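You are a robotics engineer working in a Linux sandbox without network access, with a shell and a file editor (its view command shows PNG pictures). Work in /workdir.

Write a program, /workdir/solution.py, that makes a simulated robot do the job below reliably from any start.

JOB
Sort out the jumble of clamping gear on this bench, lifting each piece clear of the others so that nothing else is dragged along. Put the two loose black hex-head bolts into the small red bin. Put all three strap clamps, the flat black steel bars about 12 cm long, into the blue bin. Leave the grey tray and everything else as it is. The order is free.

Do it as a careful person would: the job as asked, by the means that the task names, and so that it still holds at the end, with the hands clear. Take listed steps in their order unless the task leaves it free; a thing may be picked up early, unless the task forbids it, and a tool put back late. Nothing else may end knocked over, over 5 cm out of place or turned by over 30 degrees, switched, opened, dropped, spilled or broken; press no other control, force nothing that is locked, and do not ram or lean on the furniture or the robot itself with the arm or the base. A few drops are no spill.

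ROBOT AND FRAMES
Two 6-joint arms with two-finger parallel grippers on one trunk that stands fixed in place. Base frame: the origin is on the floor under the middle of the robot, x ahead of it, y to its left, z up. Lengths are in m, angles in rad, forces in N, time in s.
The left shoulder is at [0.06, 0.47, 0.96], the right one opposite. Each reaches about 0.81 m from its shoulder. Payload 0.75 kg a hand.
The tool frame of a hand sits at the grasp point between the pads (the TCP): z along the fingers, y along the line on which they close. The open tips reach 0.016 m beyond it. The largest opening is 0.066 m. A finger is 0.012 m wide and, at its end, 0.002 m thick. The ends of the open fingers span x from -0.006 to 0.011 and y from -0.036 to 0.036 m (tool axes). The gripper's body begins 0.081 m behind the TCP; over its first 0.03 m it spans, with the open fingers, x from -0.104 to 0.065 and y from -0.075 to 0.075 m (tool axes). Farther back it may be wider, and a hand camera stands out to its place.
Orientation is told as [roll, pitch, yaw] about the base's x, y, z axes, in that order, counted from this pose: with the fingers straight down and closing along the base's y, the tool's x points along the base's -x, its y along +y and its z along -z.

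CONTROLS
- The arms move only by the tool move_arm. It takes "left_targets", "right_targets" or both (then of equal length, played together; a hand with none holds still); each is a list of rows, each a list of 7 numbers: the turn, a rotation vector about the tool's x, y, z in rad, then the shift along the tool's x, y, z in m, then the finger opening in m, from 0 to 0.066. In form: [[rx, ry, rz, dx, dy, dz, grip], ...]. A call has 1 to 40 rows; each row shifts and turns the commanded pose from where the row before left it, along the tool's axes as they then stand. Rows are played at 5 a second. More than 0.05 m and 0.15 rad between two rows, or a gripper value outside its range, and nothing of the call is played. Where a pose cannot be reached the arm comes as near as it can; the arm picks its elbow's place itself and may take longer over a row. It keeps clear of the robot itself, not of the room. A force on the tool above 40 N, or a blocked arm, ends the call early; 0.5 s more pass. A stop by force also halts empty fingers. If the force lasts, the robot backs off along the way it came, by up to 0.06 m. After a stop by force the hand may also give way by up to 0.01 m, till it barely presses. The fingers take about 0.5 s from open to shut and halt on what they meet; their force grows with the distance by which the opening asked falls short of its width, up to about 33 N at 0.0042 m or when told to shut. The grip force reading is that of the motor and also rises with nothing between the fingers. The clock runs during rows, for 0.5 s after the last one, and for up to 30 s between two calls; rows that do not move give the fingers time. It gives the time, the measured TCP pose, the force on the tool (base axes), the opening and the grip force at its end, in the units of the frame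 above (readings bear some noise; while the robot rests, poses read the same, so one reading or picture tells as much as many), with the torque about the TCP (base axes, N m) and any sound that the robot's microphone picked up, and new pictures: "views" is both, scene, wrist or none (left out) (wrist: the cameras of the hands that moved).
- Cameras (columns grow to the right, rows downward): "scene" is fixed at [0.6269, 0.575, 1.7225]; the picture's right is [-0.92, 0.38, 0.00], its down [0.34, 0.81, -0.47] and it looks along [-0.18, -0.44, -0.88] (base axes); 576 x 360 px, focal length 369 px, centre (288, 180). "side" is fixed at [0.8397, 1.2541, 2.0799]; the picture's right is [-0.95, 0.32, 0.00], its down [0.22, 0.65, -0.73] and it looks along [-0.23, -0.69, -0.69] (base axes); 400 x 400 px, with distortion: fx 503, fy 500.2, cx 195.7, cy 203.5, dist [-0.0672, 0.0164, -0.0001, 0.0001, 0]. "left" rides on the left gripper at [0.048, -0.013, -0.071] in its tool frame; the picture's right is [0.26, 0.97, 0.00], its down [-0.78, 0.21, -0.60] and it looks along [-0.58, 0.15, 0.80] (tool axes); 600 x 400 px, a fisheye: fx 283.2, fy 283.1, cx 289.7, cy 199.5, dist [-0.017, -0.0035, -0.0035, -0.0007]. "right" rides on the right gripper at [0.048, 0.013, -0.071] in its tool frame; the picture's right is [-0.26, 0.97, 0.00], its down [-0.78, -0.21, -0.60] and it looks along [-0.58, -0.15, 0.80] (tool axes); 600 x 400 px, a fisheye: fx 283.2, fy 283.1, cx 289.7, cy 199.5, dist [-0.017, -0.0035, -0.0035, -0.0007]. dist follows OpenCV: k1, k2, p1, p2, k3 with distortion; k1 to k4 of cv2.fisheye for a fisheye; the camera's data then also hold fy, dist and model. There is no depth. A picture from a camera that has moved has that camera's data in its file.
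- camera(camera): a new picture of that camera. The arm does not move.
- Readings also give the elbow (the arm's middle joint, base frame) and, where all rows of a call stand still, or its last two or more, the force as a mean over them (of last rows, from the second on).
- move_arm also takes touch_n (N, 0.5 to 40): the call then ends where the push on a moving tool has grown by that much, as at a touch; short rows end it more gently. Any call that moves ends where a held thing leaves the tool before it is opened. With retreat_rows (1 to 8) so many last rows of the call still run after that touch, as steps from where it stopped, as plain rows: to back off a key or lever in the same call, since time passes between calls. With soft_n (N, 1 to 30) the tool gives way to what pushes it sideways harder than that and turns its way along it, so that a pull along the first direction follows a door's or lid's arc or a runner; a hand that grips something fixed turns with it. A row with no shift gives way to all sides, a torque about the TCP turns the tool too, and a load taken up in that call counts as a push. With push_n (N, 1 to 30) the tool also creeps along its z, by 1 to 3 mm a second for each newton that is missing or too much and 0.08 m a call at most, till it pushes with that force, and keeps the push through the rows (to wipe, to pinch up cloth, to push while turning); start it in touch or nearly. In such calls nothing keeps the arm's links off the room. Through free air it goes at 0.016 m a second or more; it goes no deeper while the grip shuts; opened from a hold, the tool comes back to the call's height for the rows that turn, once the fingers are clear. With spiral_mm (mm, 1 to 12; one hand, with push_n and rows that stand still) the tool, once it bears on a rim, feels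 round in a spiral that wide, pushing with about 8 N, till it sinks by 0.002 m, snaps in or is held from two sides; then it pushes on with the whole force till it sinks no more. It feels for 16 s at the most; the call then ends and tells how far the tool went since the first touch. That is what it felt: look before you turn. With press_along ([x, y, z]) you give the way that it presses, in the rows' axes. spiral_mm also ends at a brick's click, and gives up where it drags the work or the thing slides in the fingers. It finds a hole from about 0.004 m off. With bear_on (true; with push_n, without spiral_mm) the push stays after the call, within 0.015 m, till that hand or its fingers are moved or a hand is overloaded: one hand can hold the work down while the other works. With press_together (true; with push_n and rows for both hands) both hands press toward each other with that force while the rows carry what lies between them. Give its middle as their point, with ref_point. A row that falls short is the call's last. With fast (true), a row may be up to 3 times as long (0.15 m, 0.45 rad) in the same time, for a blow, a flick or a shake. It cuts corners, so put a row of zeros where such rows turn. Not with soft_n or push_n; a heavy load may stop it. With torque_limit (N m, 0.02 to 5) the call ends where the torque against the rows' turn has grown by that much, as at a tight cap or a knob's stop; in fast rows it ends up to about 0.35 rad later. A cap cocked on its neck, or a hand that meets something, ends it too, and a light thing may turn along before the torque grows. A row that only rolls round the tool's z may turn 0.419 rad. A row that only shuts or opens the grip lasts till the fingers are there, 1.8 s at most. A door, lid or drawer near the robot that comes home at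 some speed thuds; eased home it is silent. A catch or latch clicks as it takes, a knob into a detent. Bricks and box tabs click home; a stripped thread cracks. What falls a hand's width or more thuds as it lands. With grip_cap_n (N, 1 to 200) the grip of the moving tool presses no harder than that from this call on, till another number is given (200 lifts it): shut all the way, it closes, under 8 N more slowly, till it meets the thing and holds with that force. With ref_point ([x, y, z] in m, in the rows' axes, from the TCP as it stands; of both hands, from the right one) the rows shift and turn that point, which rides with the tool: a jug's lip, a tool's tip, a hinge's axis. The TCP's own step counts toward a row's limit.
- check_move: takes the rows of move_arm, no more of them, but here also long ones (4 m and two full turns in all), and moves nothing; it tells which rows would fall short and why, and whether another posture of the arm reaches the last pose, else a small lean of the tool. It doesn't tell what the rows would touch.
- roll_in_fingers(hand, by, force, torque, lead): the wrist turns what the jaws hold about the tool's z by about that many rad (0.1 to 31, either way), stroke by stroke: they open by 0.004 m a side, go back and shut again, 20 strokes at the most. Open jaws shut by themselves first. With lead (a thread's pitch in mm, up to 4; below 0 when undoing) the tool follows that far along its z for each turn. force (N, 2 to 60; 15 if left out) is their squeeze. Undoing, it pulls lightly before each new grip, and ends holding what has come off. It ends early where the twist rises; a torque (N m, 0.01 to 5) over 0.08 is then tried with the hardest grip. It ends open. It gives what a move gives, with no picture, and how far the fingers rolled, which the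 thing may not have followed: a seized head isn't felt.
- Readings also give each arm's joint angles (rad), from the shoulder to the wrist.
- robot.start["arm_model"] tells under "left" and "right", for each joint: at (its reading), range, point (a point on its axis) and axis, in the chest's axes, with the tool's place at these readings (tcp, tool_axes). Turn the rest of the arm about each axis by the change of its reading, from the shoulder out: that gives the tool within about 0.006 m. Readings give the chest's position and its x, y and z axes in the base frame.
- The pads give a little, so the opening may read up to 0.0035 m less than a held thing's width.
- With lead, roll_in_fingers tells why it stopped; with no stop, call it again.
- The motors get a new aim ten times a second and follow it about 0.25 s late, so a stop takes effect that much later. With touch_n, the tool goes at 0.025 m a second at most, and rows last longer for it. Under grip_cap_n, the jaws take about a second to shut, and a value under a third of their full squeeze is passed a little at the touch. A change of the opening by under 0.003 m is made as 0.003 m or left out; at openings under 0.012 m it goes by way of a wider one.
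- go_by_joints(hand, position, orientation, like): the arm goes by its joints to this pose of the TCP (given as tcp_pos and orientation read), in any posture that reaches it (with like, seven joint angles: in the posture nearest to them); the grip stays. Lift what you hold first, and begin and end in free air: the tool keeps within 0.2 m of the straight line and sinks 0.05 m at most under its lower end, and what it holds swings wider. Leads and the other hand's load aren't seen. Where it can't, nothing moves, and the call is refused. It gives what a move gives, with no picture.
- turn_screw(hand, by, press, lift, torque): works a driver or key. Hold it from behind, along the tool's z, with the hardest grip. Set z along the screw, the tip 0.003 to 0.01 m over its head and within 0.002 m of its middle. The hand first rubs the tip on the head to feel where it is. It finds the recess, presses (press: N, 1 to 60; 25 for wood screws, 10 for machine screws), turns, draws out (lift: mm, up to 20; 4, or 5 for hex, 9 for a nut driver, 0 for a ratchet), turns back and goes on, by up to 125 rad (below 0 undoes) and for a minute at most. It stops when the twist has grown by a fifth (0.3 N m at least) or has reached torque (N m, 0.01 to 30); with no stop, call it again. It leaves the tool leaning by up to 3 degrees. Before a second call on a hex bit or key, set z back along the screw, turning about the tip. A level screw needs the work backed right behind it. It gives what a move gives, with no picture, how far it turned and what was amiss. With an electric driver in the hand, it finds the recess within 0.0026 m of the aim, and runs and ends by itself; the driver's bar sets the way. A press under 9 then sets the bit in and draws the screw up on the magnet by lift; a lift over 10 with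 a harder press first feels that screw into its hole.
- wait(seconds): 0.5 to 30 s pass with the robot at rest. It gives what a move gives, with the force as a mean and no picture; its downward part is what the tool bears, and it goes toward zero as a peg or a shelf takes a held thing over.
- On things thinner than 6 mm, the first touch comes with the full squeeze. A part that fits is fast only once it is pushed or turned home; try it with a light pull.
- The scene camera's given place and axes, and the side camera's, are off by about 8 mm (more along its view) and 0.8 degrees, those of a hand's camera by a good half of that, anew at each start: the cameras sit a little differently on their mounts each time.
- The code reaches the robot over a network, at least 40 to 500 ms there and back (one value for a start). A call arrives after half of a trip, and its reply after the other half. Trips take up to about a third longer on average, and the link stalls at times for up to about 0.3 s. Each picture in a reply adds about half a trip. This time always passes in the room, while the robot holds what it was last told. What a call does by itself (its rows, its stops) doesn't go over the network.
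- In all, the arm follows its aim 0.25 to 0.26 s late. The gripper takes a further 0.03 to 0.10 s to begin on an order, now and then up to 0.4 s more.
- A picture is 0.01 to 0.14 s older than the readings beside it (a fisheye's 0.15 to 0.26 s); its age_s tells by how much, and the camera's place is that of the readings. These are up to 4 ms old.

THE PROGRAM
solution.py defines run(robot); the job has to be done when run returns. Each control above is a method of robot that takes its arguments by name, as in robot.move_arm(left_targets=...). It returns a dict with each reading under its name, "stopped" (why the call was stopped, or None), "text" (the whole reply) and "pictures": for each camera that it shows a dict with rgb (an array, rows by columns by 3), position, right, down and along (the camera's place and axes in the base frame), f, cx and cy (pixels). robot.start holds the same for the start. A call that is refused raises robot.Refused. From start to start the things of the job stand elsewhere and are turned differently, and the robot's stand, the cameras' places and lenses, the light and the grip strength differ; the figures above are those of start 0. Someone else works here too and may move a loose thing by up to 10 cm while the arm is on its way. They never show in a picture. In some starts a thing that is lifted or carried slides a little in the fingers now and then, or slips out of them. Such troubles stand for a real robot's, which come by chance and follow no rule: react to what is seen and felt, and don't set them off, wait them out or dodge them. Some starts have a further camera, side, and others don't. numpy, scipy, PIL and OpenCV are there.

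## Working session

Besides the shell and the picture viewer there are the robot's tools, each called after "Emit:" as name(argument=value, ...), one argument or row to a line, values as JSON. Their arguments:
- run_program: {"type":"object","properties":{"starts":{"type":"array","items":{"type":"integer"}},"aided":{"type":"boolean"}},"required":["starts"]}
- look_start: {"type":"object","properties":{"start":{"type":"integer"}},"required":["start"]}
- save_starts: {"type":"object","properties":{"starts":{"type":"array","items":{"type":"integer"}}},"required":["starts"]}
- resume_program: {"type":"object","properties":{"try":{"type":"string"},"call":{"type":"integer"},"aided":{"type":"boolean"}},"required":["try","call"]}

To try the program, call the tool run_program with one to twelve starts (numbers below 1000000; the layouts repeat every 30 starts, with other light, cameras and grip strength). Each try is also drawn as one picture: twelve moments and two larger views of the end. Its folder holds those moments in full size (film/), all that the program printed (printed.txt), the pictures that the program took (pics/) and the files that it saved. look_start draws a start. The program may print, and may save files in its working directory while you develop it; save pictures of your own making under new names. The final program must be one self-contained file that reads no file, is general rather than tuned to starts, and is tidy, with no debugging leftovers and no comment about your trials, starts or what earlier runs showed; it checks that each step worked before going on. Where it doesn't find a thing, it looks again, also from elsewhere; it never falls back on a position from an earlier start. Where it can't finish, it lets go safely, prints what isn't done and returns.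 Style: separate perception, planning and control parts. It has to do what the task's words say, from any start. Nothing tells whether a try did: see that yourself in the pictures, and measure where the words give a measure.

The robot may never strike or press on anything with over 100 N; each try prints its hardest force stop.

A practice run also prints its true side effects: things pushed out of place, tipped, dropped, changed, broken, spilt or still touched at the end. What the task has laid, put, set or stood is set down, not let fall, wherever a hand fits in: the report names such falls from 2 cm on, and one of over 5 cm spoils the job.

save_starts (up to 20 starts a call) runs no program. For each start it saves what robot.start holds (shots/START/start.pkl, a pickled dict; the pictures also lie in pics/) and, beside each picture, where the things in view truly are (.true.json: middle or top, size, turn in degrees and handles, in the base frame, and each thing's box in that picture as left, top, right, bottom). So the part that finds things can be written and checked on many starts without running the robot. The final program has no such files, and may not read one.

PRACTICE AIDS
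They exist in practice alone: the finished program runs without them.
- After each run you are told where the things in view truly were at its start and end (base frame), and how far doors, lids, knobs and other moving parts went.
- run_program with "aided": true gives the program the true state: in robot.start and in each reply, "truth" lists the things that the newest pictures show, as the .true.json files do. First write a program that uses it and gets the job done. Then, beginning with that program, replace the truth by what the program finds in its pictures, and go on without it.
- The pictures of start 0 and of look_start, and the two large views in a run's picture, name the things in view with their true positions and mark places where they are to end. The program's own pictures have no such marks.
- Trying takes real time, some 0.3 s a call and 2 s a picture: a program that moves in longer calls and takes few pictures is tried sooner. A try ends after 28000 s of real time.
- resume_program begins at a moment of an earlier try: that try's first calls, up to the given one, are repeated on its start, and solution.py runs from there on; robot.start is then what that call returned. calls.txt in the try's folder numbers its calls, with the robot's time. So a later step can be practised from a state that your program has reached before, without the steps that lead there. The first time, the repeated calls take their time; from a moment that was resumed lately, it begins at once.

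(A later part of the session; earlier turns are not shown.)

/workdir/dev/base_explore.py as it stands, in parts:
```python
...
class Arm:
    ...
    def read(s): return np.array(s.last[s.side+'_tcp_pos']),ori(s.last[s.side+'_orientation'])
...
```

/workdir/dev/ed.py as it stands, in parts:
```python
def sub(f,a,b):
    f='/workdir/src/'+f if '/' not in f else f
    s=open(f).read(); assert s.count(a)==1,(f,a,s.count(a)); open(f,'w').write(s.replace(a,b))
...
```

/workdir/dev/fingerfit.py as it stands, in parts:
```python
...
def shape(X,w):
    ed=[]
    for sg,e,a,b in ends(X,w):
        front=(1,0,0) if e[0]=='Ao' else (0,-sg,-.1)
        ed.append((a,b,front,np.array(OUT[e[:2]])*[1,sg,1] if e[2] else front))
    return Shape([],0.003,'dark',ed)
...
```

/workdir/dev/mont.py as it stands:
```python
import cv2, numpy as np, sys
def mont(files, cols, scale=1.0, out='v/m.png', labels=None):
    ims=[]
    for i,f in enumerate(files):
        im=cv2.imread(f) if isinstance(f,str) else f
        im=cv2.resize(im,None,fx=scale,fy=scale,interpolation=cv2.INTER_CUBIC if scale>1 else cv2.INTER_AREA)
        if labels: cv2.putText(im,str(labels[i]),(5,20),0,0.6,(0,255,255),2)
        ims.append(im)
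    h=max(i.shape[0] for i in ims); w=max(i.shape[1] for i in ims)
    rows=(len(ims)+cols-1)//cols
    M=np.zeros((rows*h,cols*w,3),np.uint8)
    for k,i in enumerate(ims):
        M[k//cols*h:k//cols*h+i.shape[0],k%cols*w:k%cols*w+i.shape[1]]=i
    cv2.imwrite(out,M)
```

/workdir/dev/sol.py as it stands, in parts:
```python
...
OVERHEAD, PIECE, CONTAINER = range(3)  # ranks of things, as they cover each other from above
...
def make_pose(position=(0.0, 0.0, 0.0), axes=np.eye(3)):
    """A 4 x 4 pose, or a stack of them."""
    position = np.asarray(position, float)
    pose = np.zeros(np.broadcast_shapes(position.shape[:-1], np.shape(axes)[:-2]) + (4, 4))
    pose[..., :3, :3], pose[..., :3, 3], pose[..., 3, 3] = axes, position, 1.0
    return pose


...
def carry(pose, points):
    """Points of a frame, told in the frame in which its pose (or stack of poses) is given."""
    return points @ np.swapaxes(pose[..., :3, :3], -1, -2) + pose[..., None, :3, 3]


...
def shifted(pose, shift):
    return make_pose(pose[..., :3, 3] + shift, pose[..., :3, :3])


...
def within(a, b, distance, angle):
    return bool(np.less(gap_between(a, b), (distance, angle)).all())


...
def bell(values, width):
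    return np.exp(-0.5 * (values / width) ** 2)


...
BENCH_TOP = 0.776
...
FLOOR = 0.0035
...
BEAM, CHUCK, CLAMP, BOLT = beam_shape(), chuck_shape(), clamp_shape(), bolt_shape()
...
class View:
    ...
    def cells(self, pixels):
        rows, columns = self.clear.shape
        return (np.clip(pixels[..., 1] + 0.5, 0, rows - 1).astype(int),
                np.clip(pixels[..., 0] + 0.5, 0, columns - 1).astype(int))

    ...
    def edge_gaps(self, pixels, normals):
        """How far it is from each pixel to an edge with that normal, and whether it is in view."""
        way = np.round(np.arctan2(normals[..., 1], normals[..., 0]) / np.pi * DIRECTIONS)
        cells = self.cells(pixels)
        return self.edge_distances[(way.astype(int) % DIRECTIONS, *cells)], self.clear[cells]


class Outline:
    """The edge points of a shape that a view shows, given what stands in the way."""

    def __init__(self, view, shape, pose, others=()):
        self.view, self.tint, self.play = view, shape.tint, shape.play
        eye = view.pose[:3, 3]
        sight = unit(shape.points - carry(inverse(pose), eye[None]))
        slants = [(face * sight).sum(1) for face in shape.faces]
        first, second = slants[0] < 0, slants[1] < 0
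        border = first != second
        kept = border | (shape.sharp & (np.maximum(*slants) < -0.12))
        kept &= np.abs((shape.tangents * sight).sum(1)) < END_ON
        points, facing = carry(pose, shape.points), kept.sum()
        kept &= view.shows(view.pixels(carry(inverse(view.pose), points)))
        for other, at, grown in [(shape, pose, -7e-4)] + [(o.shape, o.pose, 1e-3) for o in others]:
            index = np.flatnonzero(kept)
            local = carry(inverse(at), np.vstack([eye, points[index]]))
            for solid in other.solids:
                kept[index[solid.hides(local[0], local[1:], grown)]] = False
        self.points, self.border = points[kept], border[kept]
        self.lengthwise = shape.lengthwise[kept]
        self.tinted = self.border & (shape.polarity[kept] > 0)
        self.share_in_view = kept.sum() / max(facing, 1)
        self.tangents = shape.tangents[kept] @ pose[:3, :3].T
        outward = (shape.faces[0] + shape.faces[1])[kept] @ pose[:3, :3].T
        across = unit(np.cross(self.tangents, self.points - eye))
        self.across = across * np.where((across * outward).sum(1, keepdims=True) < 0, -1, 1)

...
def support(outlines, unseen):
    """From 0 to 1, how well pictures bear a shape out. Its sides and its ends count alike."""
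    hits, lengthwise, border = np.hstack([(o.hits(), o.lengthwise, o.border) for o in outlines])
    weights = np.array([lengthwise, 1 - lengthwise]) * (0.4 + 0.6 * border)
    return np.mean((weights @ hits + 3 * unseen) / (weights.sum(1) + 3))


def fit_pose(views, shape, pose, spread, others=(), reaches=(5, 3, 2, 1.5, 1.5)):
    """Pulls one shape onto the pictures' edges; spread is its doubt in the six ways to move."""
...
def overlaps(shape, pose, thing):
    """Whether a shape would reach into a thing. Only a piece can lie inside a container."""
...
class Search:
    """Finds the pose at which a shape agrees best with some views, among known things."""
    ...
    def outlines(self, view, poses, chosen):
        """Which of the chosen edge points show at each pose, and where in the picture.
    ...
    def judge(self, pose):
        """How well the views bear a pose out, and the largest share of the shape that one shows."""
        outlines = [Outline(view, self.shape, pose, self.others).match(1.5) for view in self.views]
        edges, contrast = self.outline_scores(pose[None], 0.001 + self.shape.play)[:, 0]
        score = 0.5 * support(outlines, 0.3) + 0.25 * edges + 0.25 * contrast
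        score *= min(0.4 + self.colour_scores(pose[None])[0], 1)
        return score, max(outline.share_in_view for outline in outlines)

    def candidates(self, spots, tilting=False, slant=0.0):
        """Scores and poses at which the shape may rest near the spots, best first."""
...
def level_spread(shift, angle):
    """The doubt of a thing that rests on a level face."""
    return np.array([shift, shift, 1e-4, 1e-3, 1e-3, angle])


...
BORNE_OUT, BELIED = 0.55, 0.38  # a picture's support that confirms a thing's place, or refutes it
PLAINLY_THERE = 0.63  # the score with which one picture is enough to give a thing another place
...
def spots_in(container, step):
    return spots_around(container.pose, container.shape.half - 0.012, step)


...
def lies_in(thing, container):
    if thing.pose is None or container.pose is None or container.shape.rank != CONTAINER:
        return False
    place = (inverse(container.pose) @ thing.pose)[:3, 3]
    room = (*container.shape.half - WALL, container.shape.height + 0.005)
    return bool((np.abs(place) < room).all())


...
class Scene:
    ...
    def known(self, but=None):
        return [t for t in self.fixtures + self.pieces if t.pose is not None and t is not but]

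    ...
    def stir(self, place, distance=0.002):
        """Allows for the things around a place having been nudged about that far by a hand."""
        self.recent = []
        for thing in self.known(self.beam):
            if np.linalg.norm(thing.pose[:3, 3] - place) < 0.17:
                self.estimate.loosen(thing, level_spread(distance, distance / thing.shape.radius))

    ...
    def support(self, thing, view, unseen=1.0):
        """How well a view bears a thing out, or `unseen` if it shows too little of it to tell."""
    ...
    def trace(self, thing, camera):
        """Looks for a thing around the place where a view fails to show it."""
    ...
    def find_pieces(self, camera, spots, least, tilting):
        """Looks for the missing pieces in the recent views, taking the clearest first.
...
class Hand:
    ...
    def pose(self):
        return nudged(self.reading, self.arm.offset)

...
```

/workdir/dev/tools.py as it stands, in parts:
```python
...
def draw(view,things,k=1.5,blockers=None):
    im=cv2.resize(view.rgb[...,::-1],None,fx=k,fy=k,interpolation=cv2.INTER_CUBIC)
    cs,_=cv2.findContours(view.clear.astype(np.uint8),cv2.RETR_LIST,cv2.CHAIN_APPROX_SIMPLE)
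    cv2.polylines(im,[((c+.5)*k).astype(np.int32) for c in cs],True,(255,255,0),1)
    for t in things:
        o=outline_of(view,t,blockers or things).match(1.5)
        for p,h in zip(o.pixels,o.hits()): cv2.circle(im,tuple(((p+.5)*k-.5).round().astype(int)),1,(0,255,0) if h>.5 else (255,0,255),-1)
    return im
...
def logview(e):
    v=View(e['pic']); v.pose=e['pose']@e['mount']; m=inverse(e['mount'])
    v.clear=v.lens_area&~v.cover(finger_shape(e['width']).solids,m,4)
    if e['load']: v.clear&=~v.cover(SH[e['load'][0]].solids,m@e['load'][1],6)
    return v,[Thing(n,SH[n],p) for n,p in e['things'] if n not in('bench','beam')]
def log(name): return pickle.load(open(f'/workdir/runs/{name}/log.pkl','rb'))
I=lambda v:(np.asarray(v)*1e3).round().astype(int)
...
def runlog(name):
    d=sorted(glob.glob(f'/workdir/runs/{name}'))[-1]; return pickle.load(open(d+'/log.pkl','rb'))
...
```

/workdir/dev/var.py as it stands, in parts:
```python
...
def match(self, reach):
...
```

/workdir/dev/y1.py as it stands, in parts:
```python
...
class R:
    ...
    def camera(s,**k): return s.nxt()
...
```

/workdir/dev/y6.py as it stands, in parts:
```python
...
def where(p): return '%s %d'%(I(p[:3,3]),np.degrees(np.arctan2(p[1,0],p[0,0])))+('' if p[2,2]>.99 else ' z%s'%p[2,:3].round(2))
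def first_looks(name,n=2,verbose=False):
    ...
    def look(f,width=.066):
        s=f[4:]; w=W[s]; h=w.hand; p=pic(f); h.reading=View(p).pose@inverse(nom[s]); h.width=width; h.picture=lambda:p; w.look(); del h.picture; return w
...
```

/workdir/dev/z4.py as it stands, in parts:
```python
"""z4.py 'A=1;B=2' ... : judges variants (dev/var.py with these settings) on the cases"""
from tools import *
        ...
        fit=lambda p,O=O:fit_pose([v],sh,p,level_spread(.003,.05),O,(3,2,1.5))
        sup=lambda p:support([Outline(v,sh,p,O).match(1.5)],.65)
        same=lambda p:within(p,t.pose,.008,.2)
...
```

View /workdir/v/c.png

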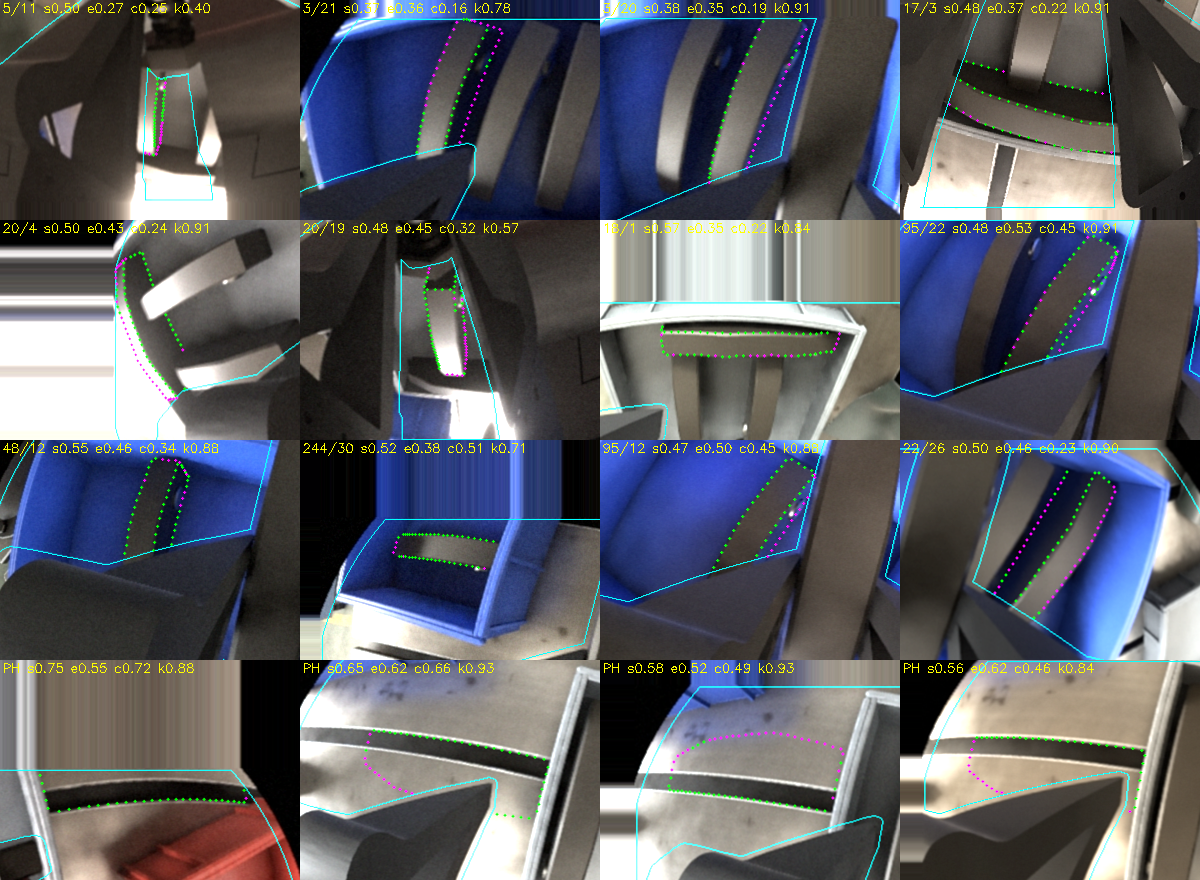

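```bash
cd /workdir && cat dev/y6.py | head -40; for s in 244 245; do ls runs/050_start$s/pics | grep png | tr '\n' ' ' | sed 's/.png//g; s/_left/l/g; s/_right/r/g'; echo; done; sed -n 1,6p runs/050_start245/calls.txt; python3 - <<'E'
import cv2,glob,numpy as np
for s in (244,245):
    F=sorted(glob.glob(f'/workdir/runs/050_start{s}/pics/*left.png'))[1:]
    ims=[]
    for f in F:
        im=cv2.resize(cv2.imread(f),(180,120),interpolation=cv2.INTER_AREA); cv2.putText(im,f.split('/')[-1][:3],(2,14),0,.5,(0,255,255),1); ims.append(im)
    while len(ims)%7: ims.append(0*ims[0])
    cv2.imwrite(f'/workdir/v/d{s}.png',np.vstack([np.hstack(ims[i:i+7]) for i in range(0,len(ims),7)]))
E
```

```text
"""perception of a clean run's first looks, from its pics folder: y6.py run"""
from tools import *
import sol,json,os
from PIL import Image
def where(p): return '%s %d'%(I(p[:3,3]),np.degrees(np.arctan2(p[1,0],p[0,0])))+('' if p[2,2]>.99 else ' z%s'%p[2,:3].round(2))
def first_looks(name,n=2,verbose=False):
    D='/workdir/runs/%s/pics/'%name
    def pic(f): p=json.load(open(D+f+'.json')); p['rgb']=np.array(Image.open(D+f+'.png').convert('RGB')); return p
    class R:
        class Refused(Exception): pass
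        start=dict(start(int(name.split('start')[1])%30))
    R.start['pictures']={c:pic('000_'+c) for c in ('scene','side','left','right') if os.path.exists(D+'000_%s.png'%c)}
    for s in ('left','right'):
        p=View(R.start['pictures'][s]).pose@inverse(inverse(read_pose(start(0),s))@View(start(0)['pictures'][s]).pose)
        R.start[s+'_tcp_pos']=p[:3,3]; R.start[s+'_orientation']=Rotation.from_matrix(p[:3,:3]@FINGERS_DOWN).as_euler('xyz')
    job=Job(R()); job.find_fixtures(); W={w.hand.side:w for w in job.workers}
    nom={s:inverse(w.hand.reading)@View(R.start['pictures'][s]).pose for s,w in W.items()}
    def look(f,width=.066):
        s=f[4:]; w=W[s]; h=w.hand; p=pic(f); h.reading=View(p).pose@inverse(nom[s]); h.width=width; h.picture=lambda:p; w.look(); del h.picture; return w
    fs=[f[:-4] for f in sorted(os.listdir(D)) if f.endswith('png') and f[:3]!='000']
    for f in fs[:n]: w=look(f)
    return job,w,look,fs
if __name__=='__main__':
    job,w,look,fs=first_looks(sys.argv[1]); sc=job.scene
    _c=Search.candidates
    def cand(s,*a):
        f=_c(s,*a); print('   cand','; '.join('%.2f %s'%(a,where(p)) for a,p in f[:6])); return f
    Search.candidates=cand
    views=list(sc.recent)
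    sc.find_pieces(w.camera,spots_in(sc.tray,BOLT.step),.5,False); print([t.pose is not None and where(t.pose) for t in sc.pieces])
    for f,wd in zip(fs[2:4],(.066,.044)): look(f,wd); views.append(w.camera.view); print(f,[t.pose is not None and where(t.pose)+' %.2f'%sc.support(t,w.camera.view) for t in sc.clamps])
    ims=[draw(v,sc.known(),1.5) for v in views]; cv2.imwrite('/workdir/v/a228.png',np.vstack([np.hstack(ims[:2]),np.hstack(ims[2:])]))
000l 000r 000_scene 000_side 004l 007l 010l 012l 017l 020l 022l 035l 038l 040l 045l 048l 050l 061l 064l 066l 069l 071l 085l 087l 091l 095l 097l 109l 112l 114l 117l 119l 122l 124l 126l 129l 133r 135r 139r 141r 144r 154r 157r 159r 163r 165r 167r 177r 180l 183l 185l 188l 190l 193l 195l 198l 
000l 000r 000_scene 000_side 008r 010r 011_scene 012_side 013l 014r 019l 021l 026l 029l 031l 044l 047l 049l 054l 056l 059l 070l 074l 076l 090l 092l 096l 100l 102l 105l 107l 118l 121l 123l 125l 128l 130l 132l 135l 138l 139_scene 140_side 141l 142r 147r 149r 153r 155r 157r 168r 170r 172r 177r 179r 181r 193r 196l 198l 200l 203l 205l 207l 209l 212l 
1 20.2 s move_arm
2 26.9 s move_arm
3 30.3 s move_arm
4 39.7 s move_arm
5 40.1 s camera
6 44.2 s move_arm
```

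View /workdir/v/d245.png

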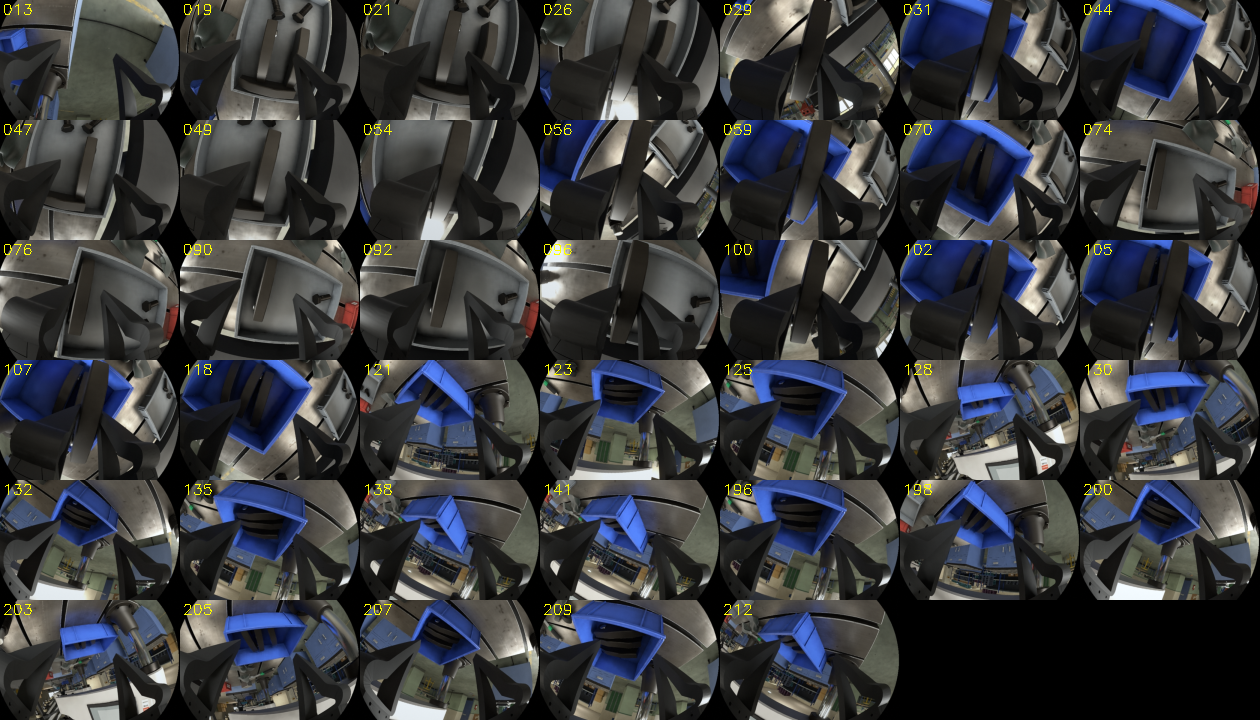

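View /workdir/v/d244.png

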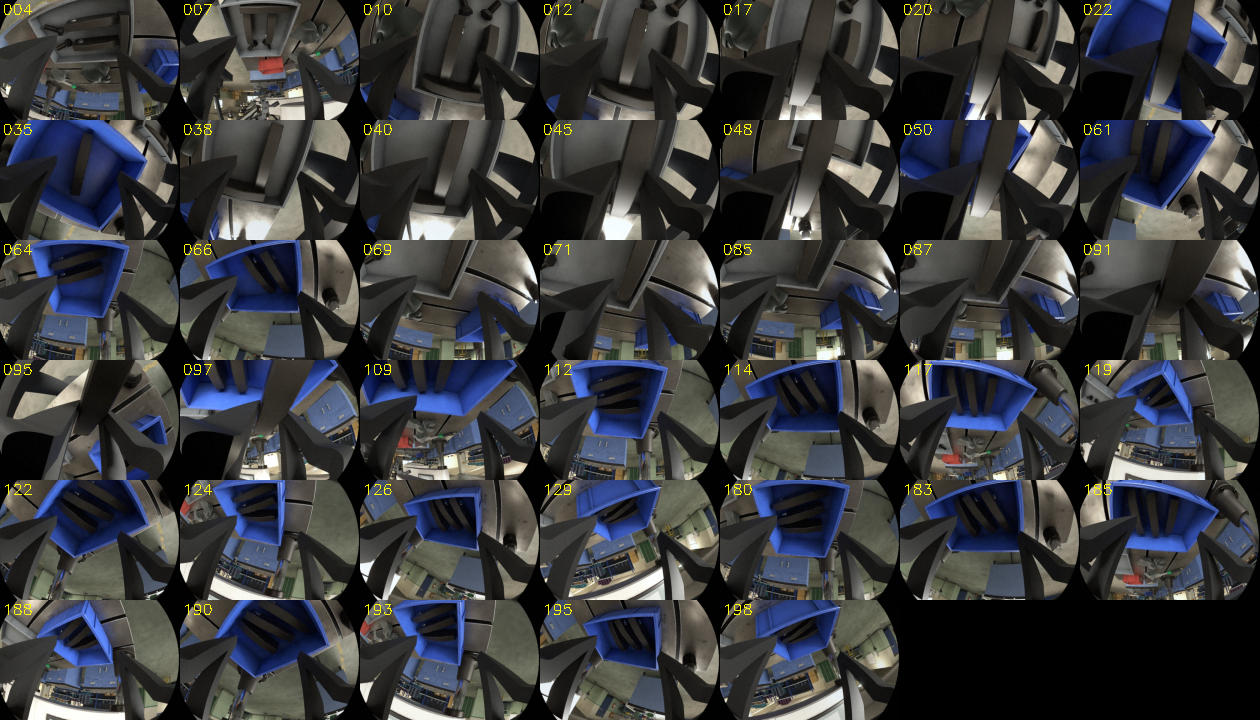

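```bash
cd /workdir && export OMP_NUM_THREADS=1; cat > dev/z6.py <<'E'
"""z6.py run pics... : replays bin pictures of a clean run, searching for clamps after those marked +"""
from y6 import *
import os
if os.environ.get('VAR'): exec(open('var.py').read().replace('#SET',os.environ['VAR']),sol.__dict__)
name=sys.argv[1]; job,w,look,fs=first_looks(name); sc=job.scene
_c=Search.candidates
def cand(s,*a):
    f=_c(s,*a)
    if s.shape is CLAMP: print('   cand',len(s.views),'; '.join('%.2f %s'%(a,where(p)) for a,p in f[:3]))
    return f if s.shape is not BOLT else []
Search.candidates=cand
ims=[]
for a in sys.argv[2:]:
    w=look(a[:3]+'_left',.044 if 'n' in a else .066)
    if '+' in a: sc.find_pieces(w.camera,spots_in(sc.blue_bin,BOLT.step),.45,False)
    print(a,'blue %.2f'%sc.support(sc.blue_bin,w.camera.view),[t.pose is not None and where(t.pose)+' %.2f'%sc.support(t,w.camera.view) for t in sc.clamps])
    if 's' in a: sc.stir(sc.blue_bin.pose[:3,3])
    if 'v' in a: ims.append(np.clip(draw(w.camera.view,sc.known(),1.5)[:420,150:750]*1.5,0,255).astype(np.uint8))
if ims: cv2.imwrite('/workdir/v/e%s.png'%name[-3:],np.vstack([np.hstack(ims[:2]),np.hstack(ims[2:4])]))
E
cd dev; (PYTHONPATH=.:$PYTHONPATH python3 z6.py 050_start244 035+s 061+ 064+ 066+s 109v 112+v 114+v 117+v 119 122 > /tmp/za & PYTHONPATH=.:$PYTHONPATH python3 z6.py 050_start245 019s 044+s 070+s 118+v 121+v 123+v 125+v 128 130 132 > /tmp/zb; wait); cat /tmp/za /tmp/zb
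```

```text
   cand 3 0.47 [634 284 797] 104; 0.42 [634 284 796] -76; 0.40 [633 283 797] 102
   cand 3 
035+s blue 0.83 [False, False, '[634 284 797] 104 0.76']
   cand 1 0.46 [588 289 796] 104; 0.43 [588 288 796] -77; 0.43 [585 297 796] 105
   cand 1 0.49 [585 292 797] -76; 0.47 [587 289 796] 104; 0.43 [588 292 796] -79
   cand 1 
061+ blue 0.74 [False, '[588 289 796] 104 0.47', '[633 284 797] 104 0.59']
   cand 2 
064+ blue 0.84 [False, '[588 289 796] 104 0.59', '[633 283 796] 104 0.79']
   cand 1 0.52 [588 289 797] 103; 0.40 [599 298 789] -76 z[ 0. -1.  0.]; 0.39 [600 293 789] 104 z[ 0.  1. -0.]
   cand 3 
066+s blue 0.86 [False, '[588 289 796] 104 0.48', '[633 283 796] 104 0.76']
   cand 1 0.55 [589 291 797] 102; 0.54 [588 291 797] 103; 0.50 [589 286 797] -80
   cand 1 0.52 [630 285 797] 105; 0.51 [631 278 797] -76; 0.42 [621 282 796] 114
109v blue 0.84 [False, '[588 290 796] 104 0.55', False]
   cand 2 0.58 [631 283 797] 104; 0.52 [673 283 796] -84; 0.46 [683 284 788] -84 z[ 0. -1. -0.]
   cand 2 0.57 [673 283 796] -84; 0.50 [683 284 788] -84 z[ 0. -1. -0.]; 0.41 [673 278 796] 89
112+v blue 0.88 ['[673 283 796] -84 0.79', '[588 289 796] 104 0.66', '[631 283 797] 104 0.72']
   cand 1 0.51 [587 289 797] 104; 0.37 [586 294 797] -72; 0.37 [598 292 797] 107
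114+v blue 0.84 ['[673 283 796] -84 0.69', '[588 289 796] 104 0.43', '[631 283 796] 104 0.67']
   cand 1 0.34 [566 286 788] 84 z[-0.  1. -0.]; 0.33 [588 289 797] -77; 0.32 [583 286 796] 109
117+v blue 0.80 ['[673 283 796] -84 0.59', '[588 289 796] 104 0.52', '[631 283 797] 104 0.63']
119 blue 0.77 ['[673 283 796] -84 1.00', '[588 289 796] 104 0.59', '[631 283 796] 104 0.65']
   cand 1 0.58 [588 288 797] 104; 0.46 [588 288 797] -74; 0.46 [590 289 796] 101
122 blue 0.82 ['[673 283 796] -84 0.60', '[588 289 796] 104 0.53', '[631 283 796] 104 0.56']
019s blue 1.00 [False, False, False]
   cand 1 0.68 [577 264 797] 104; 0.63 [576 265 797] -73; 0.58 [579 266 797] -76
   cand 1 
044+s blue 0.91 [False, False, '[577 264 797] 104 0.64']
   cand 1 0.70 [535 261 797] 114; 0.67 [535 262 797] -66; 0.62 [571 264 796] 104
   cand 1 0.69 [535 261 797] 114; 0.66 [535 262 797] -66; 0.48 [530 272 797] 114
   cand 1 
070+s blue 0.77 [False, '[535 261 797] 114 0.68', '[571 264 796] 104 0.59']
   cand 1 0.46 [609 275 797] -64; 0.41 [613 267 796] -64; 0.39 [608 277 797] 113
118+v blue 0.88 ['[609 275 797] -64 0.72', '[534 261 797] 114 0.70', '[569 263 796] 105 0.57']
121+v blue 0.75 ['[609 275 797] -64 1.00', '[535 261 797] 114 0.65', '[568 262 796] 105 1.00']
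   cand 1 
123+v blue 0.79 ['[610 275 796] -64 1.00', '[535 261 796] 114 0.51', '[568 262 796] 105 0.64']
125+v blue 0.82 ['[610 274 796] -64 0.58', '[535 261 796] 114 0.57', '[568 262 796] 105 0.62']
128 blue 0.62 ['[610 274 796] -64 1.00', '[535 261 796] 114 1.00', '[568 262 796] 105 1.00']
130 blue 0.77 ['[610 274 796] -64 1.00', '[535 261 796] 114 1.00', '[568 262 796] 105 1.00']
132 blue 0.83 ['[610 274 796] -64 1.00', '[535 261 796] 114 0.56', '[568 262 796] 105 1.00']
```

View /workdir/v/e244.png

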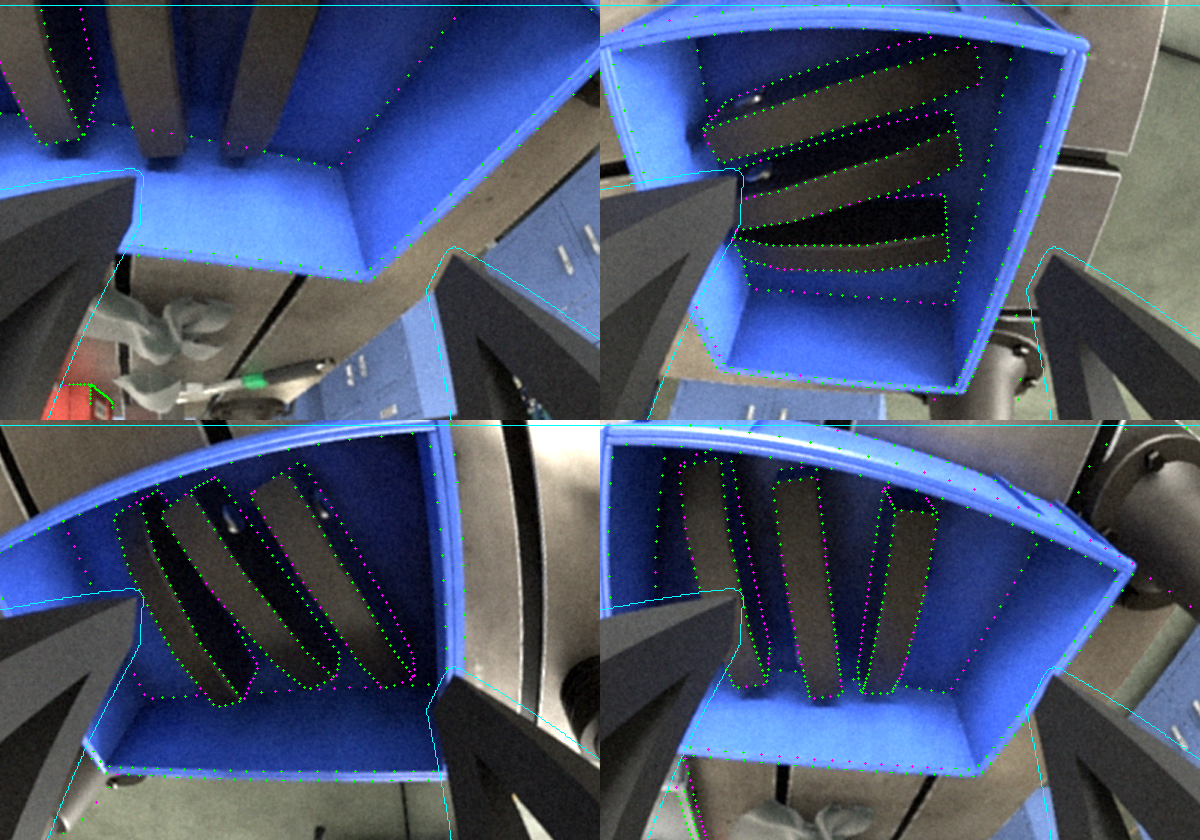

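```bash
cd /workdir && export OMP_NUM_THREADS=1; python3 - <<'E'
s=open('dev/var.py').read()
s=s.replace('BL=0.0\n','BL=0.0; FOOT=1.0; INNER=0.4; UPW=0\n',1)
s+='''
def footing(points): return np.where(np.abs(points[...,2]-BENCH_TOP-FLOOR)<0.004,FOOT,1.0)
if '_oi' not in globals(): _oi=Outline.__init__
def support(outlines, unseen):
    hits, lengthwise, border, foot = np.hstack([(o.hits(), o.lengthwise, o.border, footing(o.points)) for o in outlines])
    weights = np.array([lengthwise, 1 - lengthwise]) * (INNER + (1-INNER) * border)*foot
    return np.mean((weights @ hits + 3 * unseen) / (weights.sum(1) + 3))
def outline_scores(self, poses, tolerance, samples=130):
        chosen, sums = self.order[:samples], np.zeros((4, 2 * len(poses)))
        groups = 2 * np.arange(len(poses))[:, None] + self.shape.lengthwise[chosen]
        W=footing(carry(poses,self.shape.points[chosen]))
        for view, tint, scale in zip(self.views, self.tints, self.scales):
            kept, pixels, normals, sides = self.outlines(view, poses, chosen)
            gaps, shown = view.edge_gaps(pixels, normals)
            width = max(tolerance * scale, 1.2)
            outward = normals * sides[:, None] * (width + 1.5)
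            blurred = cv2.blur(tint, (int(width),) * 2)
            fall = blurred[view.cells(pixels - outward)] - blurred[view.cells(pixels + outward)]
            counts = np.where(shown, 1.0, 0.2)
            terms = (shown * bell(gaps, width), shown * fall.clip(-0.5, 1),
                     counts, counts * sides ** 2)
            sums += [np.bincount(groups[kept], term*W[kept], sums.shape[1]) for term in terms]
        return (sums[:2] / (sums[2:] + 2)).reshape(2, -1, 2).mean(2)
Search.outline_scores=outline_scores
'''
open('dev/var.py','w').write(s)
E
cd dev; time (PYTHONPATH=.:$PYTHONPATH python3 z4.py 'FOOT=.3' 'FOOT=.3;INNER=.8;LONG=1;FAINT=2.2' > /tmp/za & PYTHONPATH=.:$PYTHONPATH python3 z4.py 'FOOT=.3;INNER=.8' 'FOOT=.3;INNER=.8;GAIN=2;LONG=1;FAINT=2.2;CG=2;HP=.6' > /tmp/zb; wait); cat /tmp/za /tmp/zb
```

```text
== FOOT=.3
b:red  48 sup .58 .71 .78 | moved .19 .33 slid .45 .58 | score .48 .55 .62 lead -.02 .04 .12 | phantom .46 .56 .61
b:tra 174 sup .74 .79 .85 | moved .21 .41 slid .51 .61 | score .64 .71 .75 lead .07 .12 .18 | phantom .44 .52 .56
s:blu  84 sup .49 .58 .71 | moved .26 .43 slid .45 .60 | score .46 .56 .65 lead .02 .09 .19 | phantom .46 .56 .63
s:tra 152 sup .57 .67 .74 | moved .25 .39 slid .48 .60 | score .44 .57 .67 lead -.02 .06 .15 | phantom .45 .58 .67
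dim s  50 sup .47 .58 .71 | moved .26 .44 slid .45 .58 | score .45 .55 .63 lead .02 .08 .15 | phantom .43 .58 .62
== FOOT=.3;INNER=.8;LONG=1;FAINT=2.2
b:red  48 sup .66 .71 .78 | moved .20 .38 slid .49 .60 | score .51 .56 .62 lead -.03 .02 .11 | phantom .45 .57 .61
b:tra 174 sup .76 .79 .85 | moved .23 .43 slid .53 .63 | score .64 .71 .76 lead .07 .11 .17 | phantom .44 .53 .57
s:blu  84 sup .53 .59 .71 | moved .28 .44 slid .47 .62 | score .46 .56 .66 lead .01 .10 .18 | phantom .47 .58 .64
s:tra 152 sup .58 .69 .75 | moved .26 .40 slid .48 .61 | score .47 .58 .67 lead -.03 .05 .14 | phantom .46 .59 .63
dim s  50 sup .52 .59 .73 | moved .28 .43 slid .47 .59 | score .48 .56 .64 lead .01 .07 .14 | phantom .44 .60 .62
== FOOT=.3;INNER=.8
b:red  48 sup .58 .71 .78 | moved .19 .33 slid .45 .58 | score .48 .55 .62 lead -.02 .04 .11 | phantom .46 .56 .61
b:tra 174 sup .74 .79 .85 | moved .21 .41 slid .51 .61 | score .64 .71 .75 lead .08 .11 .17 | phantom .44 .52 .56
s:blu  84 sup .49 .58 .71 | moved .26 .43 slid .45 .60 | score .46 .56 .66 lead .02 .09 .19 | phantom .45 .57 .63
s:tra 152 sup .57 .67 .74 | moved .25 .39 slid .48 .60 | score .45 .57 .67 lead -.00 .06 .15 | phantom .43 .59 .67
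dim s  50 sup .47 .58 .71 | moved .25 .44 slid .45 .58 | score .46 .56 .64 lead .02 .08 .14 | phantom .42 .59 .62
== FOOT=.3;INNER=.8;GAIN=2;LONG=1;FAINT=2.2;CG=2;HP=.6
b:red  48 sup .62 .70 .78 | moved .19 .34 slid .47 .59 | score .50 .56 .63 lead -.02 .02 .11 | phantom .45 .55 .61
b:tra 174 sup .75 .80 .85 | moved .22 .43 slid .52 .62 | score .64 .71 .76 lead .07 .12 .18 | phantom .43 .52 .57
s:blu  84 sup .51 .61 .71 | moved .26 .44 slid .48 .63 | score .47 .58 .67 lead -.01 .10 .18 | phantom .46 .58 .63
s:tra 152 sup .57 .68 .76 | moved .25 .39 slid .49 .61 | score .47 .59 .68 lead -.01 .07 .15 | phantom .44 .58 .65
dim s  50 sup .49 .61 .73 | moved .27 .43 slid .47 .57 | score .48 .58 .64 lead .04 .09 .14 | phantom .43 .58 .62
real	2m58.702s
user	5m17.744s
sys	0m2.833s
```

```bash
cd /workdir/dev && export OMP_NUM_THREADS=1; sed -i 's/sup=lambda p:support(/sup=lambda p:sol.support(/' z4.py; time (PYTHONPATH=.:$PYTHONPATH python3 z4.py 'FOOT=.3;INNER=.7' 'FOOT=.3;INNER=1;LONG=1;FAINT=2.4' > /tmp/za & PYTHONPATH=.:$PYTHONPATH python3 z4.py 'FOOT=.15;INNER=.7;LONG=1;FAINT=2.4' 'FOOT=.3;INNER=.7;GAIN=2;LONG=1;FAINT=2.2' > /tmp/zb; wait); cat /tmp/za /tmp/zb
```

```text
== FOOT=.3;INNER=.7
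b:red  48 sup .58 .71 .79 | moved .20 .33 slid .45 .60 | score .48 .55 .62 lead -.02 .04 .11 | phantom .46 .56 .61
b:tra 174 sup .75 .79 .84 | moved .22 .42 slid .51 .63 | score .64 .71 .75 lead .07 .12 .17 | phantom .44 .52 .56
s:blu  84 sup .56 .61 .73 | moved .26 .44 slid .46 .61 | score .46 .56 .65 lead .02 .09 .19 | phantom .46 .57 .63
s:tra 152 sup .61 .68 .75 | moved .26 .40 slid .48 .58 | score .45 .57 .67 lead -.00 .06 .15 | phantom .44 .59 .67
dim s  50 sup .56 .60 .71 | moved .26 .44 slid .46 .58 | score .45 .56 .63 lead .02 .08 .14 | phantom .43 .59 .62
== FOOT=.3;INNER=1;LONG=1;FAINT=2.4
b:red  48 sup .65 .71 .79 | moved .21 .37 slid .47 .61 | score .51 .56 .62 lead -.03 .01 .11 | phantom .46 .56 .61
b:tra 174 sup .75 .79 .84 | moved .23 .44 slid .52 .64 | score .64 .71 .76 lead .07 .11 .17 | phantom .44 .53 .57
s:blu  84 sup .58 .61 .73 | moved .28 .47 slid .47 .62 | score .46 .56 .66 lead .01 .10 .18 | phantom .46 .58 .64
s:tra 152 sup .62 .69 .76 | moved .26 .40 slid .50 .60 | score .47 .58 .67 lead -.00 .05 .14 | phantom .45 .58 .63
dim s  50 sup .57 .61 .74 | moved .29 .45 slid .47 .59 | score .48 .57 .64 lead .02 .08 .14 | phantom .43 .58 .62
== FOOT=.15;INNER=.7;LONG=1;FAINT=2.4
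b:red  48 sup .64 .71 .79 | moved .21 .37 slid .47 .62 | score .50 .56 .63 lead -.03 .02 .11 | phantom .46 .56 .62
b:tra 174 sup .75 .79 .85 | moved .23 .44 slid .52 .64 | score .64 .71 .76 lead .07 .11 .17 | phantom .44 .53 .57
s:blu  84 sup .58 .61 .73 | moved .28 .47 slid .46 .62 | score .49 .56 .66 lead .02 .09 .19 | phantom .46 .57 .66
s:tra 152 sup .61 .70 .76 | moved .27 .41 slid .49 .60 | score .47 .58 .68 lead -.04 .05 .15 | phantom .44 .57 .65
dim s  50 sup .57 .61 .75 | moved .29 .45 slid .46 .59 | score .48 .56 .64 lead .03 .07 .14 | phantom .44 .57 .62
== FOOT=.3;INNER=.7;GAIN=2;LONG=1;FAINT=2.2
b:red  48 sup .62 .70 .79 | moved .20 .34 slid .48 .60 | score .49 .56 .63 lead -.02 .02 .10 | phantom .45 .56 .61
b:tra 174 sup .76 .80 .85 | moved .22 .43 slid .52 .63 | score .64 .71 .76 lead .07 .12 .18 | phantom .43 .52 .59
s:blu  84 sup .57 .64 .74 | moved .28 .45 slid .48 .64 | score .46 .57 .66 lead -.01 .10 .18 | phantom .46 .58 .63
s:tra 152 sup .61 .70 .77 | moved .26 .40 slid .49 .60 | score .47 .58 .67 lead -.01 .06 .14 | phantom .44 .58 .64
dim s  50 sup .55 .62 .75 | moved .28 .44 slid .48 .57 | score .47 .58 .64 lead .05 .09 .14 | phantom .43 .58 .62
real	2m30.652s
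user	4m51.150s
sys	0m2.367s
```

```bash
cd /workdir && export OMP_NUM_THREADS=1; PYTHONPATH=dev:$PYTHONPATH python3 - <<'E'
from ed import *
sub('src/30_view.py','''class Outline:
''','''def clearness(shape, points):
    """How much edge points count. A piece's foot hardly shows, as its sides mirror the floor."""
    at_floor = np.abs(points[..., 2] - BENCH_TOP - FLOOR) < 0.004
    return np.where(at_floor & (shape.rank == PIECE), 0.3, 1.0)


class Outline:
''')
sub('src/30_view.py','''        self.points, self.border = points[kept], border[kept]
        self.lengthwise = shape.lengthwise[kept]
        self.tinted = self.border & (shape.polarity[kept] > 0)
''','''        self.points, self.lengthwise = points[kept], shape.lengthwise[kept]
        inner_count = 0.7 if shape.rank == PIECE else 0.4
        self.counts = np.where(border[kept], 1.0, inner_count) * clearness(shape, self.points)
        self.tinted = border[kept] & (shape.polarity[kept] > 0)
''')
sub('src/30_view.py','''    hits, lengthwise, border = np.hstack([(o.hits(), o.lengthwise, o.border) for o in outlines])
    weights = np.array([lengthwise, 1 - lengthwise]) * (0.4 + 0.6 * border)
''','''    hits, lengthwise, counts = np.hstack([(o.hits(), o.lengthwise, o.counts) for o in outlines])
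    weights = np.array([lengthwise, 1 - lengthwise]) * counts
''')
sub('src/35_search.py','''        for view, tint, scale in zip(self.views, self.tints, self.scales):
            kept,''','''        weights = clearness(self.shape, carry(poses, self.shape.points[chosen]))
        for view, tint, scale in zip(self.views, self.tints, self.scales):
            kept,''')
sub('src/35_search.py','''            terms = (shown * bell(gaps, width), shown * fall.clip(-0.5, 1),
                     counts, counts * sides ** 2)
''','''            terms = weights[kept] * (shown * bell(gaps, width), shown * fall.clip(-0.5, 1),
                                     counts, counts * sides ** 2)
''')
E
grep -n "\.border" src/*.py dev/tools.py; dev/build.sh dev/sol.py; cd dev; cat > z7.py <<'E'
from tools import *
part=int(sys.argv[1]); C=pickle.load(open('cases%d.pkl'%part,'rb'))
for e in C:
    v,T=logview(e); t=T[e['k']]; O=[o for o in T if o is not t]; box_=[c for c in T if lies_in(t,c)][0]
    e['found0']=e.get('found0',e['found']); e['found']=Search([v],t.shape,t.pose[:3,3],O).candidates(spots_in(box_,t.shape.step))
pickle.dump(C,open('cases%d.pkl'%part,'wb'))
E
time (PYTHONPATH=.:$PYTHONPATH python3 z7.py 0 & PYTHONPATH=.:$PYTHONPATH python3 z7.py 1; wait)
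```

```text
real	4m9.870s
user	7m32.208s
sys	0m8.630s
```

```bash
cd /workdir/dev && export OMP_NUM_THREADS=1; cat > z8.py <<'E'
"""things that moved by more than 12 mm between pictures while no hand was near (aided logs)"""
from tools import *
for d in sorted(glob.glob('/workdir/runs/*/log.pkl')):
    name=d.split('/')[-2]
    if name<'014' or name[:3] in('027','028','046','047','048'): continue
    L,C=runlog(name); seen=[]; hands=[]
    for i,(k,a,r) in enumerate(C):
        if k=='move': hands.append((i,np.array(r[list(a)[0][:-8]+'_tcp_pos']))); continue
        for t in r.get('truth') or []:
            n=t['name']; c=np.array(t['centre'])
            if not any(s in n for s in('bin','tray','strap','bolt')): continue
            same=[s for s in seen if s[0]==n]
            if any(np.linalg.norm(s[1]-c)<.012 for s in same): continue
            if len(same)>=(3 if 'strap' in n else 2 if 'bolt' in n else 1):
                if 'bin' in n or 'tray' in n or not any(np.linalg.norm(h-c)<.04 for j,h in hands):
                    s=min(same,key=lambda s:np.linalg.norm(s[1]-c)); print(name,i,n,I(c-s[1]),s[2],t.get('yaw'))
            seen.append((n,c,t.get('yaw')))
E
PYTHONPATH=.:$PYTHONPATH python3 z8.py
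```

```text
014_start22 146 reject bin [13 15  0] -133.0 -135.0
015_start17 40 parts bin [37 40  0] 47.0 47.0
015_start17 40 strap clamp [37 40  0] -43.0 -42.0
015_start17 50 strap clamp [-29 -41 -13] -43.0 -10.0
015_start28 91 reject bin [ 73 -46   0] 25.0 24.0
016_start8 65 strap clamp [-42 -63 -10] 7.0 -18.0
017_start8 109 strap clamp [  3 -17   0] -93.0 -93.0
021_start113 17 strap clamp [ 27 -37   0] -90.0 -92.0
026_start117 102 long hex bolt [ 26 -34   1] -120.0 -168.0
026_start117 146 report tray [ -7 -16   0] -90.0 -90.0
026_start117 171 report tray [ -2 -12   0] -90.0 -90.0
040_start228 1 strap clamp [220 179  36] 180.0 137.0
040_start228 1 strap clamp [-73 -44 -36] 137.0 -51.0
040_start228 1 strap clamp [26 30  0] -51.0 -41.0
041_start228 1 strap clamp [220 179  36] 180.0 137.0
041_start228 1 strap clamp [-73 -44 -36] 137.0 -51.0
041_start228 1 strap clamp [26 30  0] -51.0 -41.0
051_start244 76 strap clamp [  2 -19   0] -90.0 -90.0
```

```bash
cd /workdir/dev && export OMP_NUM_THREADS=1; cat > z9.py <<'E'
"""decision rules of trace() on the cases, with the believed place nudged, slid or moved"""
from tools import *
import collections
part=int(sys.argv[1]); CASES=pickle.load(open('cases%d.pkl'%part,'rb')); rng=np.random.default_rng(part); D=[]
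for e in CASES:
    v,T=logview(e); t=T[e['k']]; O=[o for o in T if o is not t]; sh=t.shape; s=Search([v],sh,t.pose[:3,3],O)
    p=fit_pose([v],sh,t.pose,level_spread(.003,.05),O,(3,2,1.5))
    for kind in ('nudged','nudged','slid','moved','moved'):
        for _ in range(20):
            a=rng.random()*7; d=np.array([np.cos(a),np.sin(a),0])
            q=shifted(p,d*rng.uniform(0,.005)) if kind=='nudged' else p@make_pose((rng.uniform(.012,.04)*rng.choice([-1,1]),0,0)) if kind=='slid' else shifted(p,d*rng.uniform(.02,.1))
            o=Outline(v,sh,q,O)
            if o.share_in_view>.45 and not any(overlaps(sh,q,x) for x in O): break
        else: continue
        own=fit_pose([v],sh,q,level_spread(.004,.06),O,(4,2.5,1.5))
        D.append(dict(kind=kind,name=t.name[0]+e['box'][:3],true=p,q=q,sup=support([o.match(1.5)],.65),judge=s.judge(q)[0],own=(s.judge(own)[0],own),found=e['found'],found0=e['found0']))
pickle.dump(D,open('/tmp/z9_%d.pkl'%part,'wb'))
E
(PYTHONPATH=.:$PYTHONPATH python3 z9.py 0 & PYTHONPATH=.:$PYTHONPATH python3 z9.py 1; wait); cat > z10.py <<'E'
from tools import *
import collections
D=sum((pickle.load(open('/tmp/z9_%d.pkl'%i,'rb')) for i in(0,1)),[])
def rule(d,b1,b2,own,lead=.1,small=False):
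    if d['sup']>=BORNE_OUT: return d['q']
    found=d['found']+([d['own']] if own else [])
    m=[s+b1*within(p,d['q'],.02,.3)+b2*within(p,d['q'],.007,.12) for s,p in found]
    s,p=found[np.argmax(m)] if found else (0,None)
    if max(m,default=0)>PLAINLY_THERE and (s>d['judge']+lead or small and d['sup']<BELIED): return p
    return None if d['sup']<BELIED else d['q']
for args in [(.08,0,0),(.08,.08,0),(.08,.08,1),(.08,.08,1,.1,True),(.08,.12,0),(.08,.08,0,.15)]:
    print(args,end=' ')
    for c in 'sb':
      for kind in ('nudged','slid','moved'):
        n=collections.Counter()
        for d in D:
            if d['kind']==kind and d['name'][0]==c:
                p=rule(d,*args); n['lost' if p is None else 'ok' if within(p,d['true'],.008,.2) else 'stay' if within(p,d['q'],.008,.2) else 'wrong']+=1
        print('| %s %s %d/%d/%d/%d'%(c,kind[0],n['ok'],n['lost'],n['stay'],n['wrong']),end=' ')
    print()
E
echo "ok/lost/stayed wrongly/wrong"; PYTHONPATH=.:$PYTHONPATH python3 z10.py
```

```text
ok/lost/stayed wrongly/wrong
(0.08, 0, 0) | s n 454/14/0/4 | s s 143/10/58/10 | s m 236/132/17/60 | b n 434/2/0/8 | b s 167/8/43/1 | b m 376/53/1/3 
(0.08, 0.08, 0) | s n 461/7/0/4 | s s 142/10/59/10 | s m 235/132/18/60 | b n 442/1/0/1 | b s 166/8/44/1 | b m 376/53/1/3 
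(0.08, 0.08, 1) | s n 465/5/0/2 | s s 142/10/59/10 | s m 235/132/18/60 | b n 443/1/0/0 | b s 166/8/44/1 | b m 376/53/1/3 
(0.08, 0.08, 1, 0.1, True) | s n 465/5/0/2 | s s 142/10/59/10 | s m 235/132/18/60 | b n 443/1/0/0 | b s 166/8/44/1 | b m 376/53/1/3 
(0.08, 0.12, 0) | s n 462/5/1/4 | s s 140/10/61/10 | s m 235/132/18/60 | b n 441/1/1/1 | b s 165/8/45/1 | b m 376/53/1/3 
(0.08, 0.08, 0, 0.15) | s n 460/8/0/4 | s s 140/10/61/10 | s m 235/132/18/60 | b n 441/2/0/1 | b s 165/8/45/1 | b m 376/53/1/3 
```

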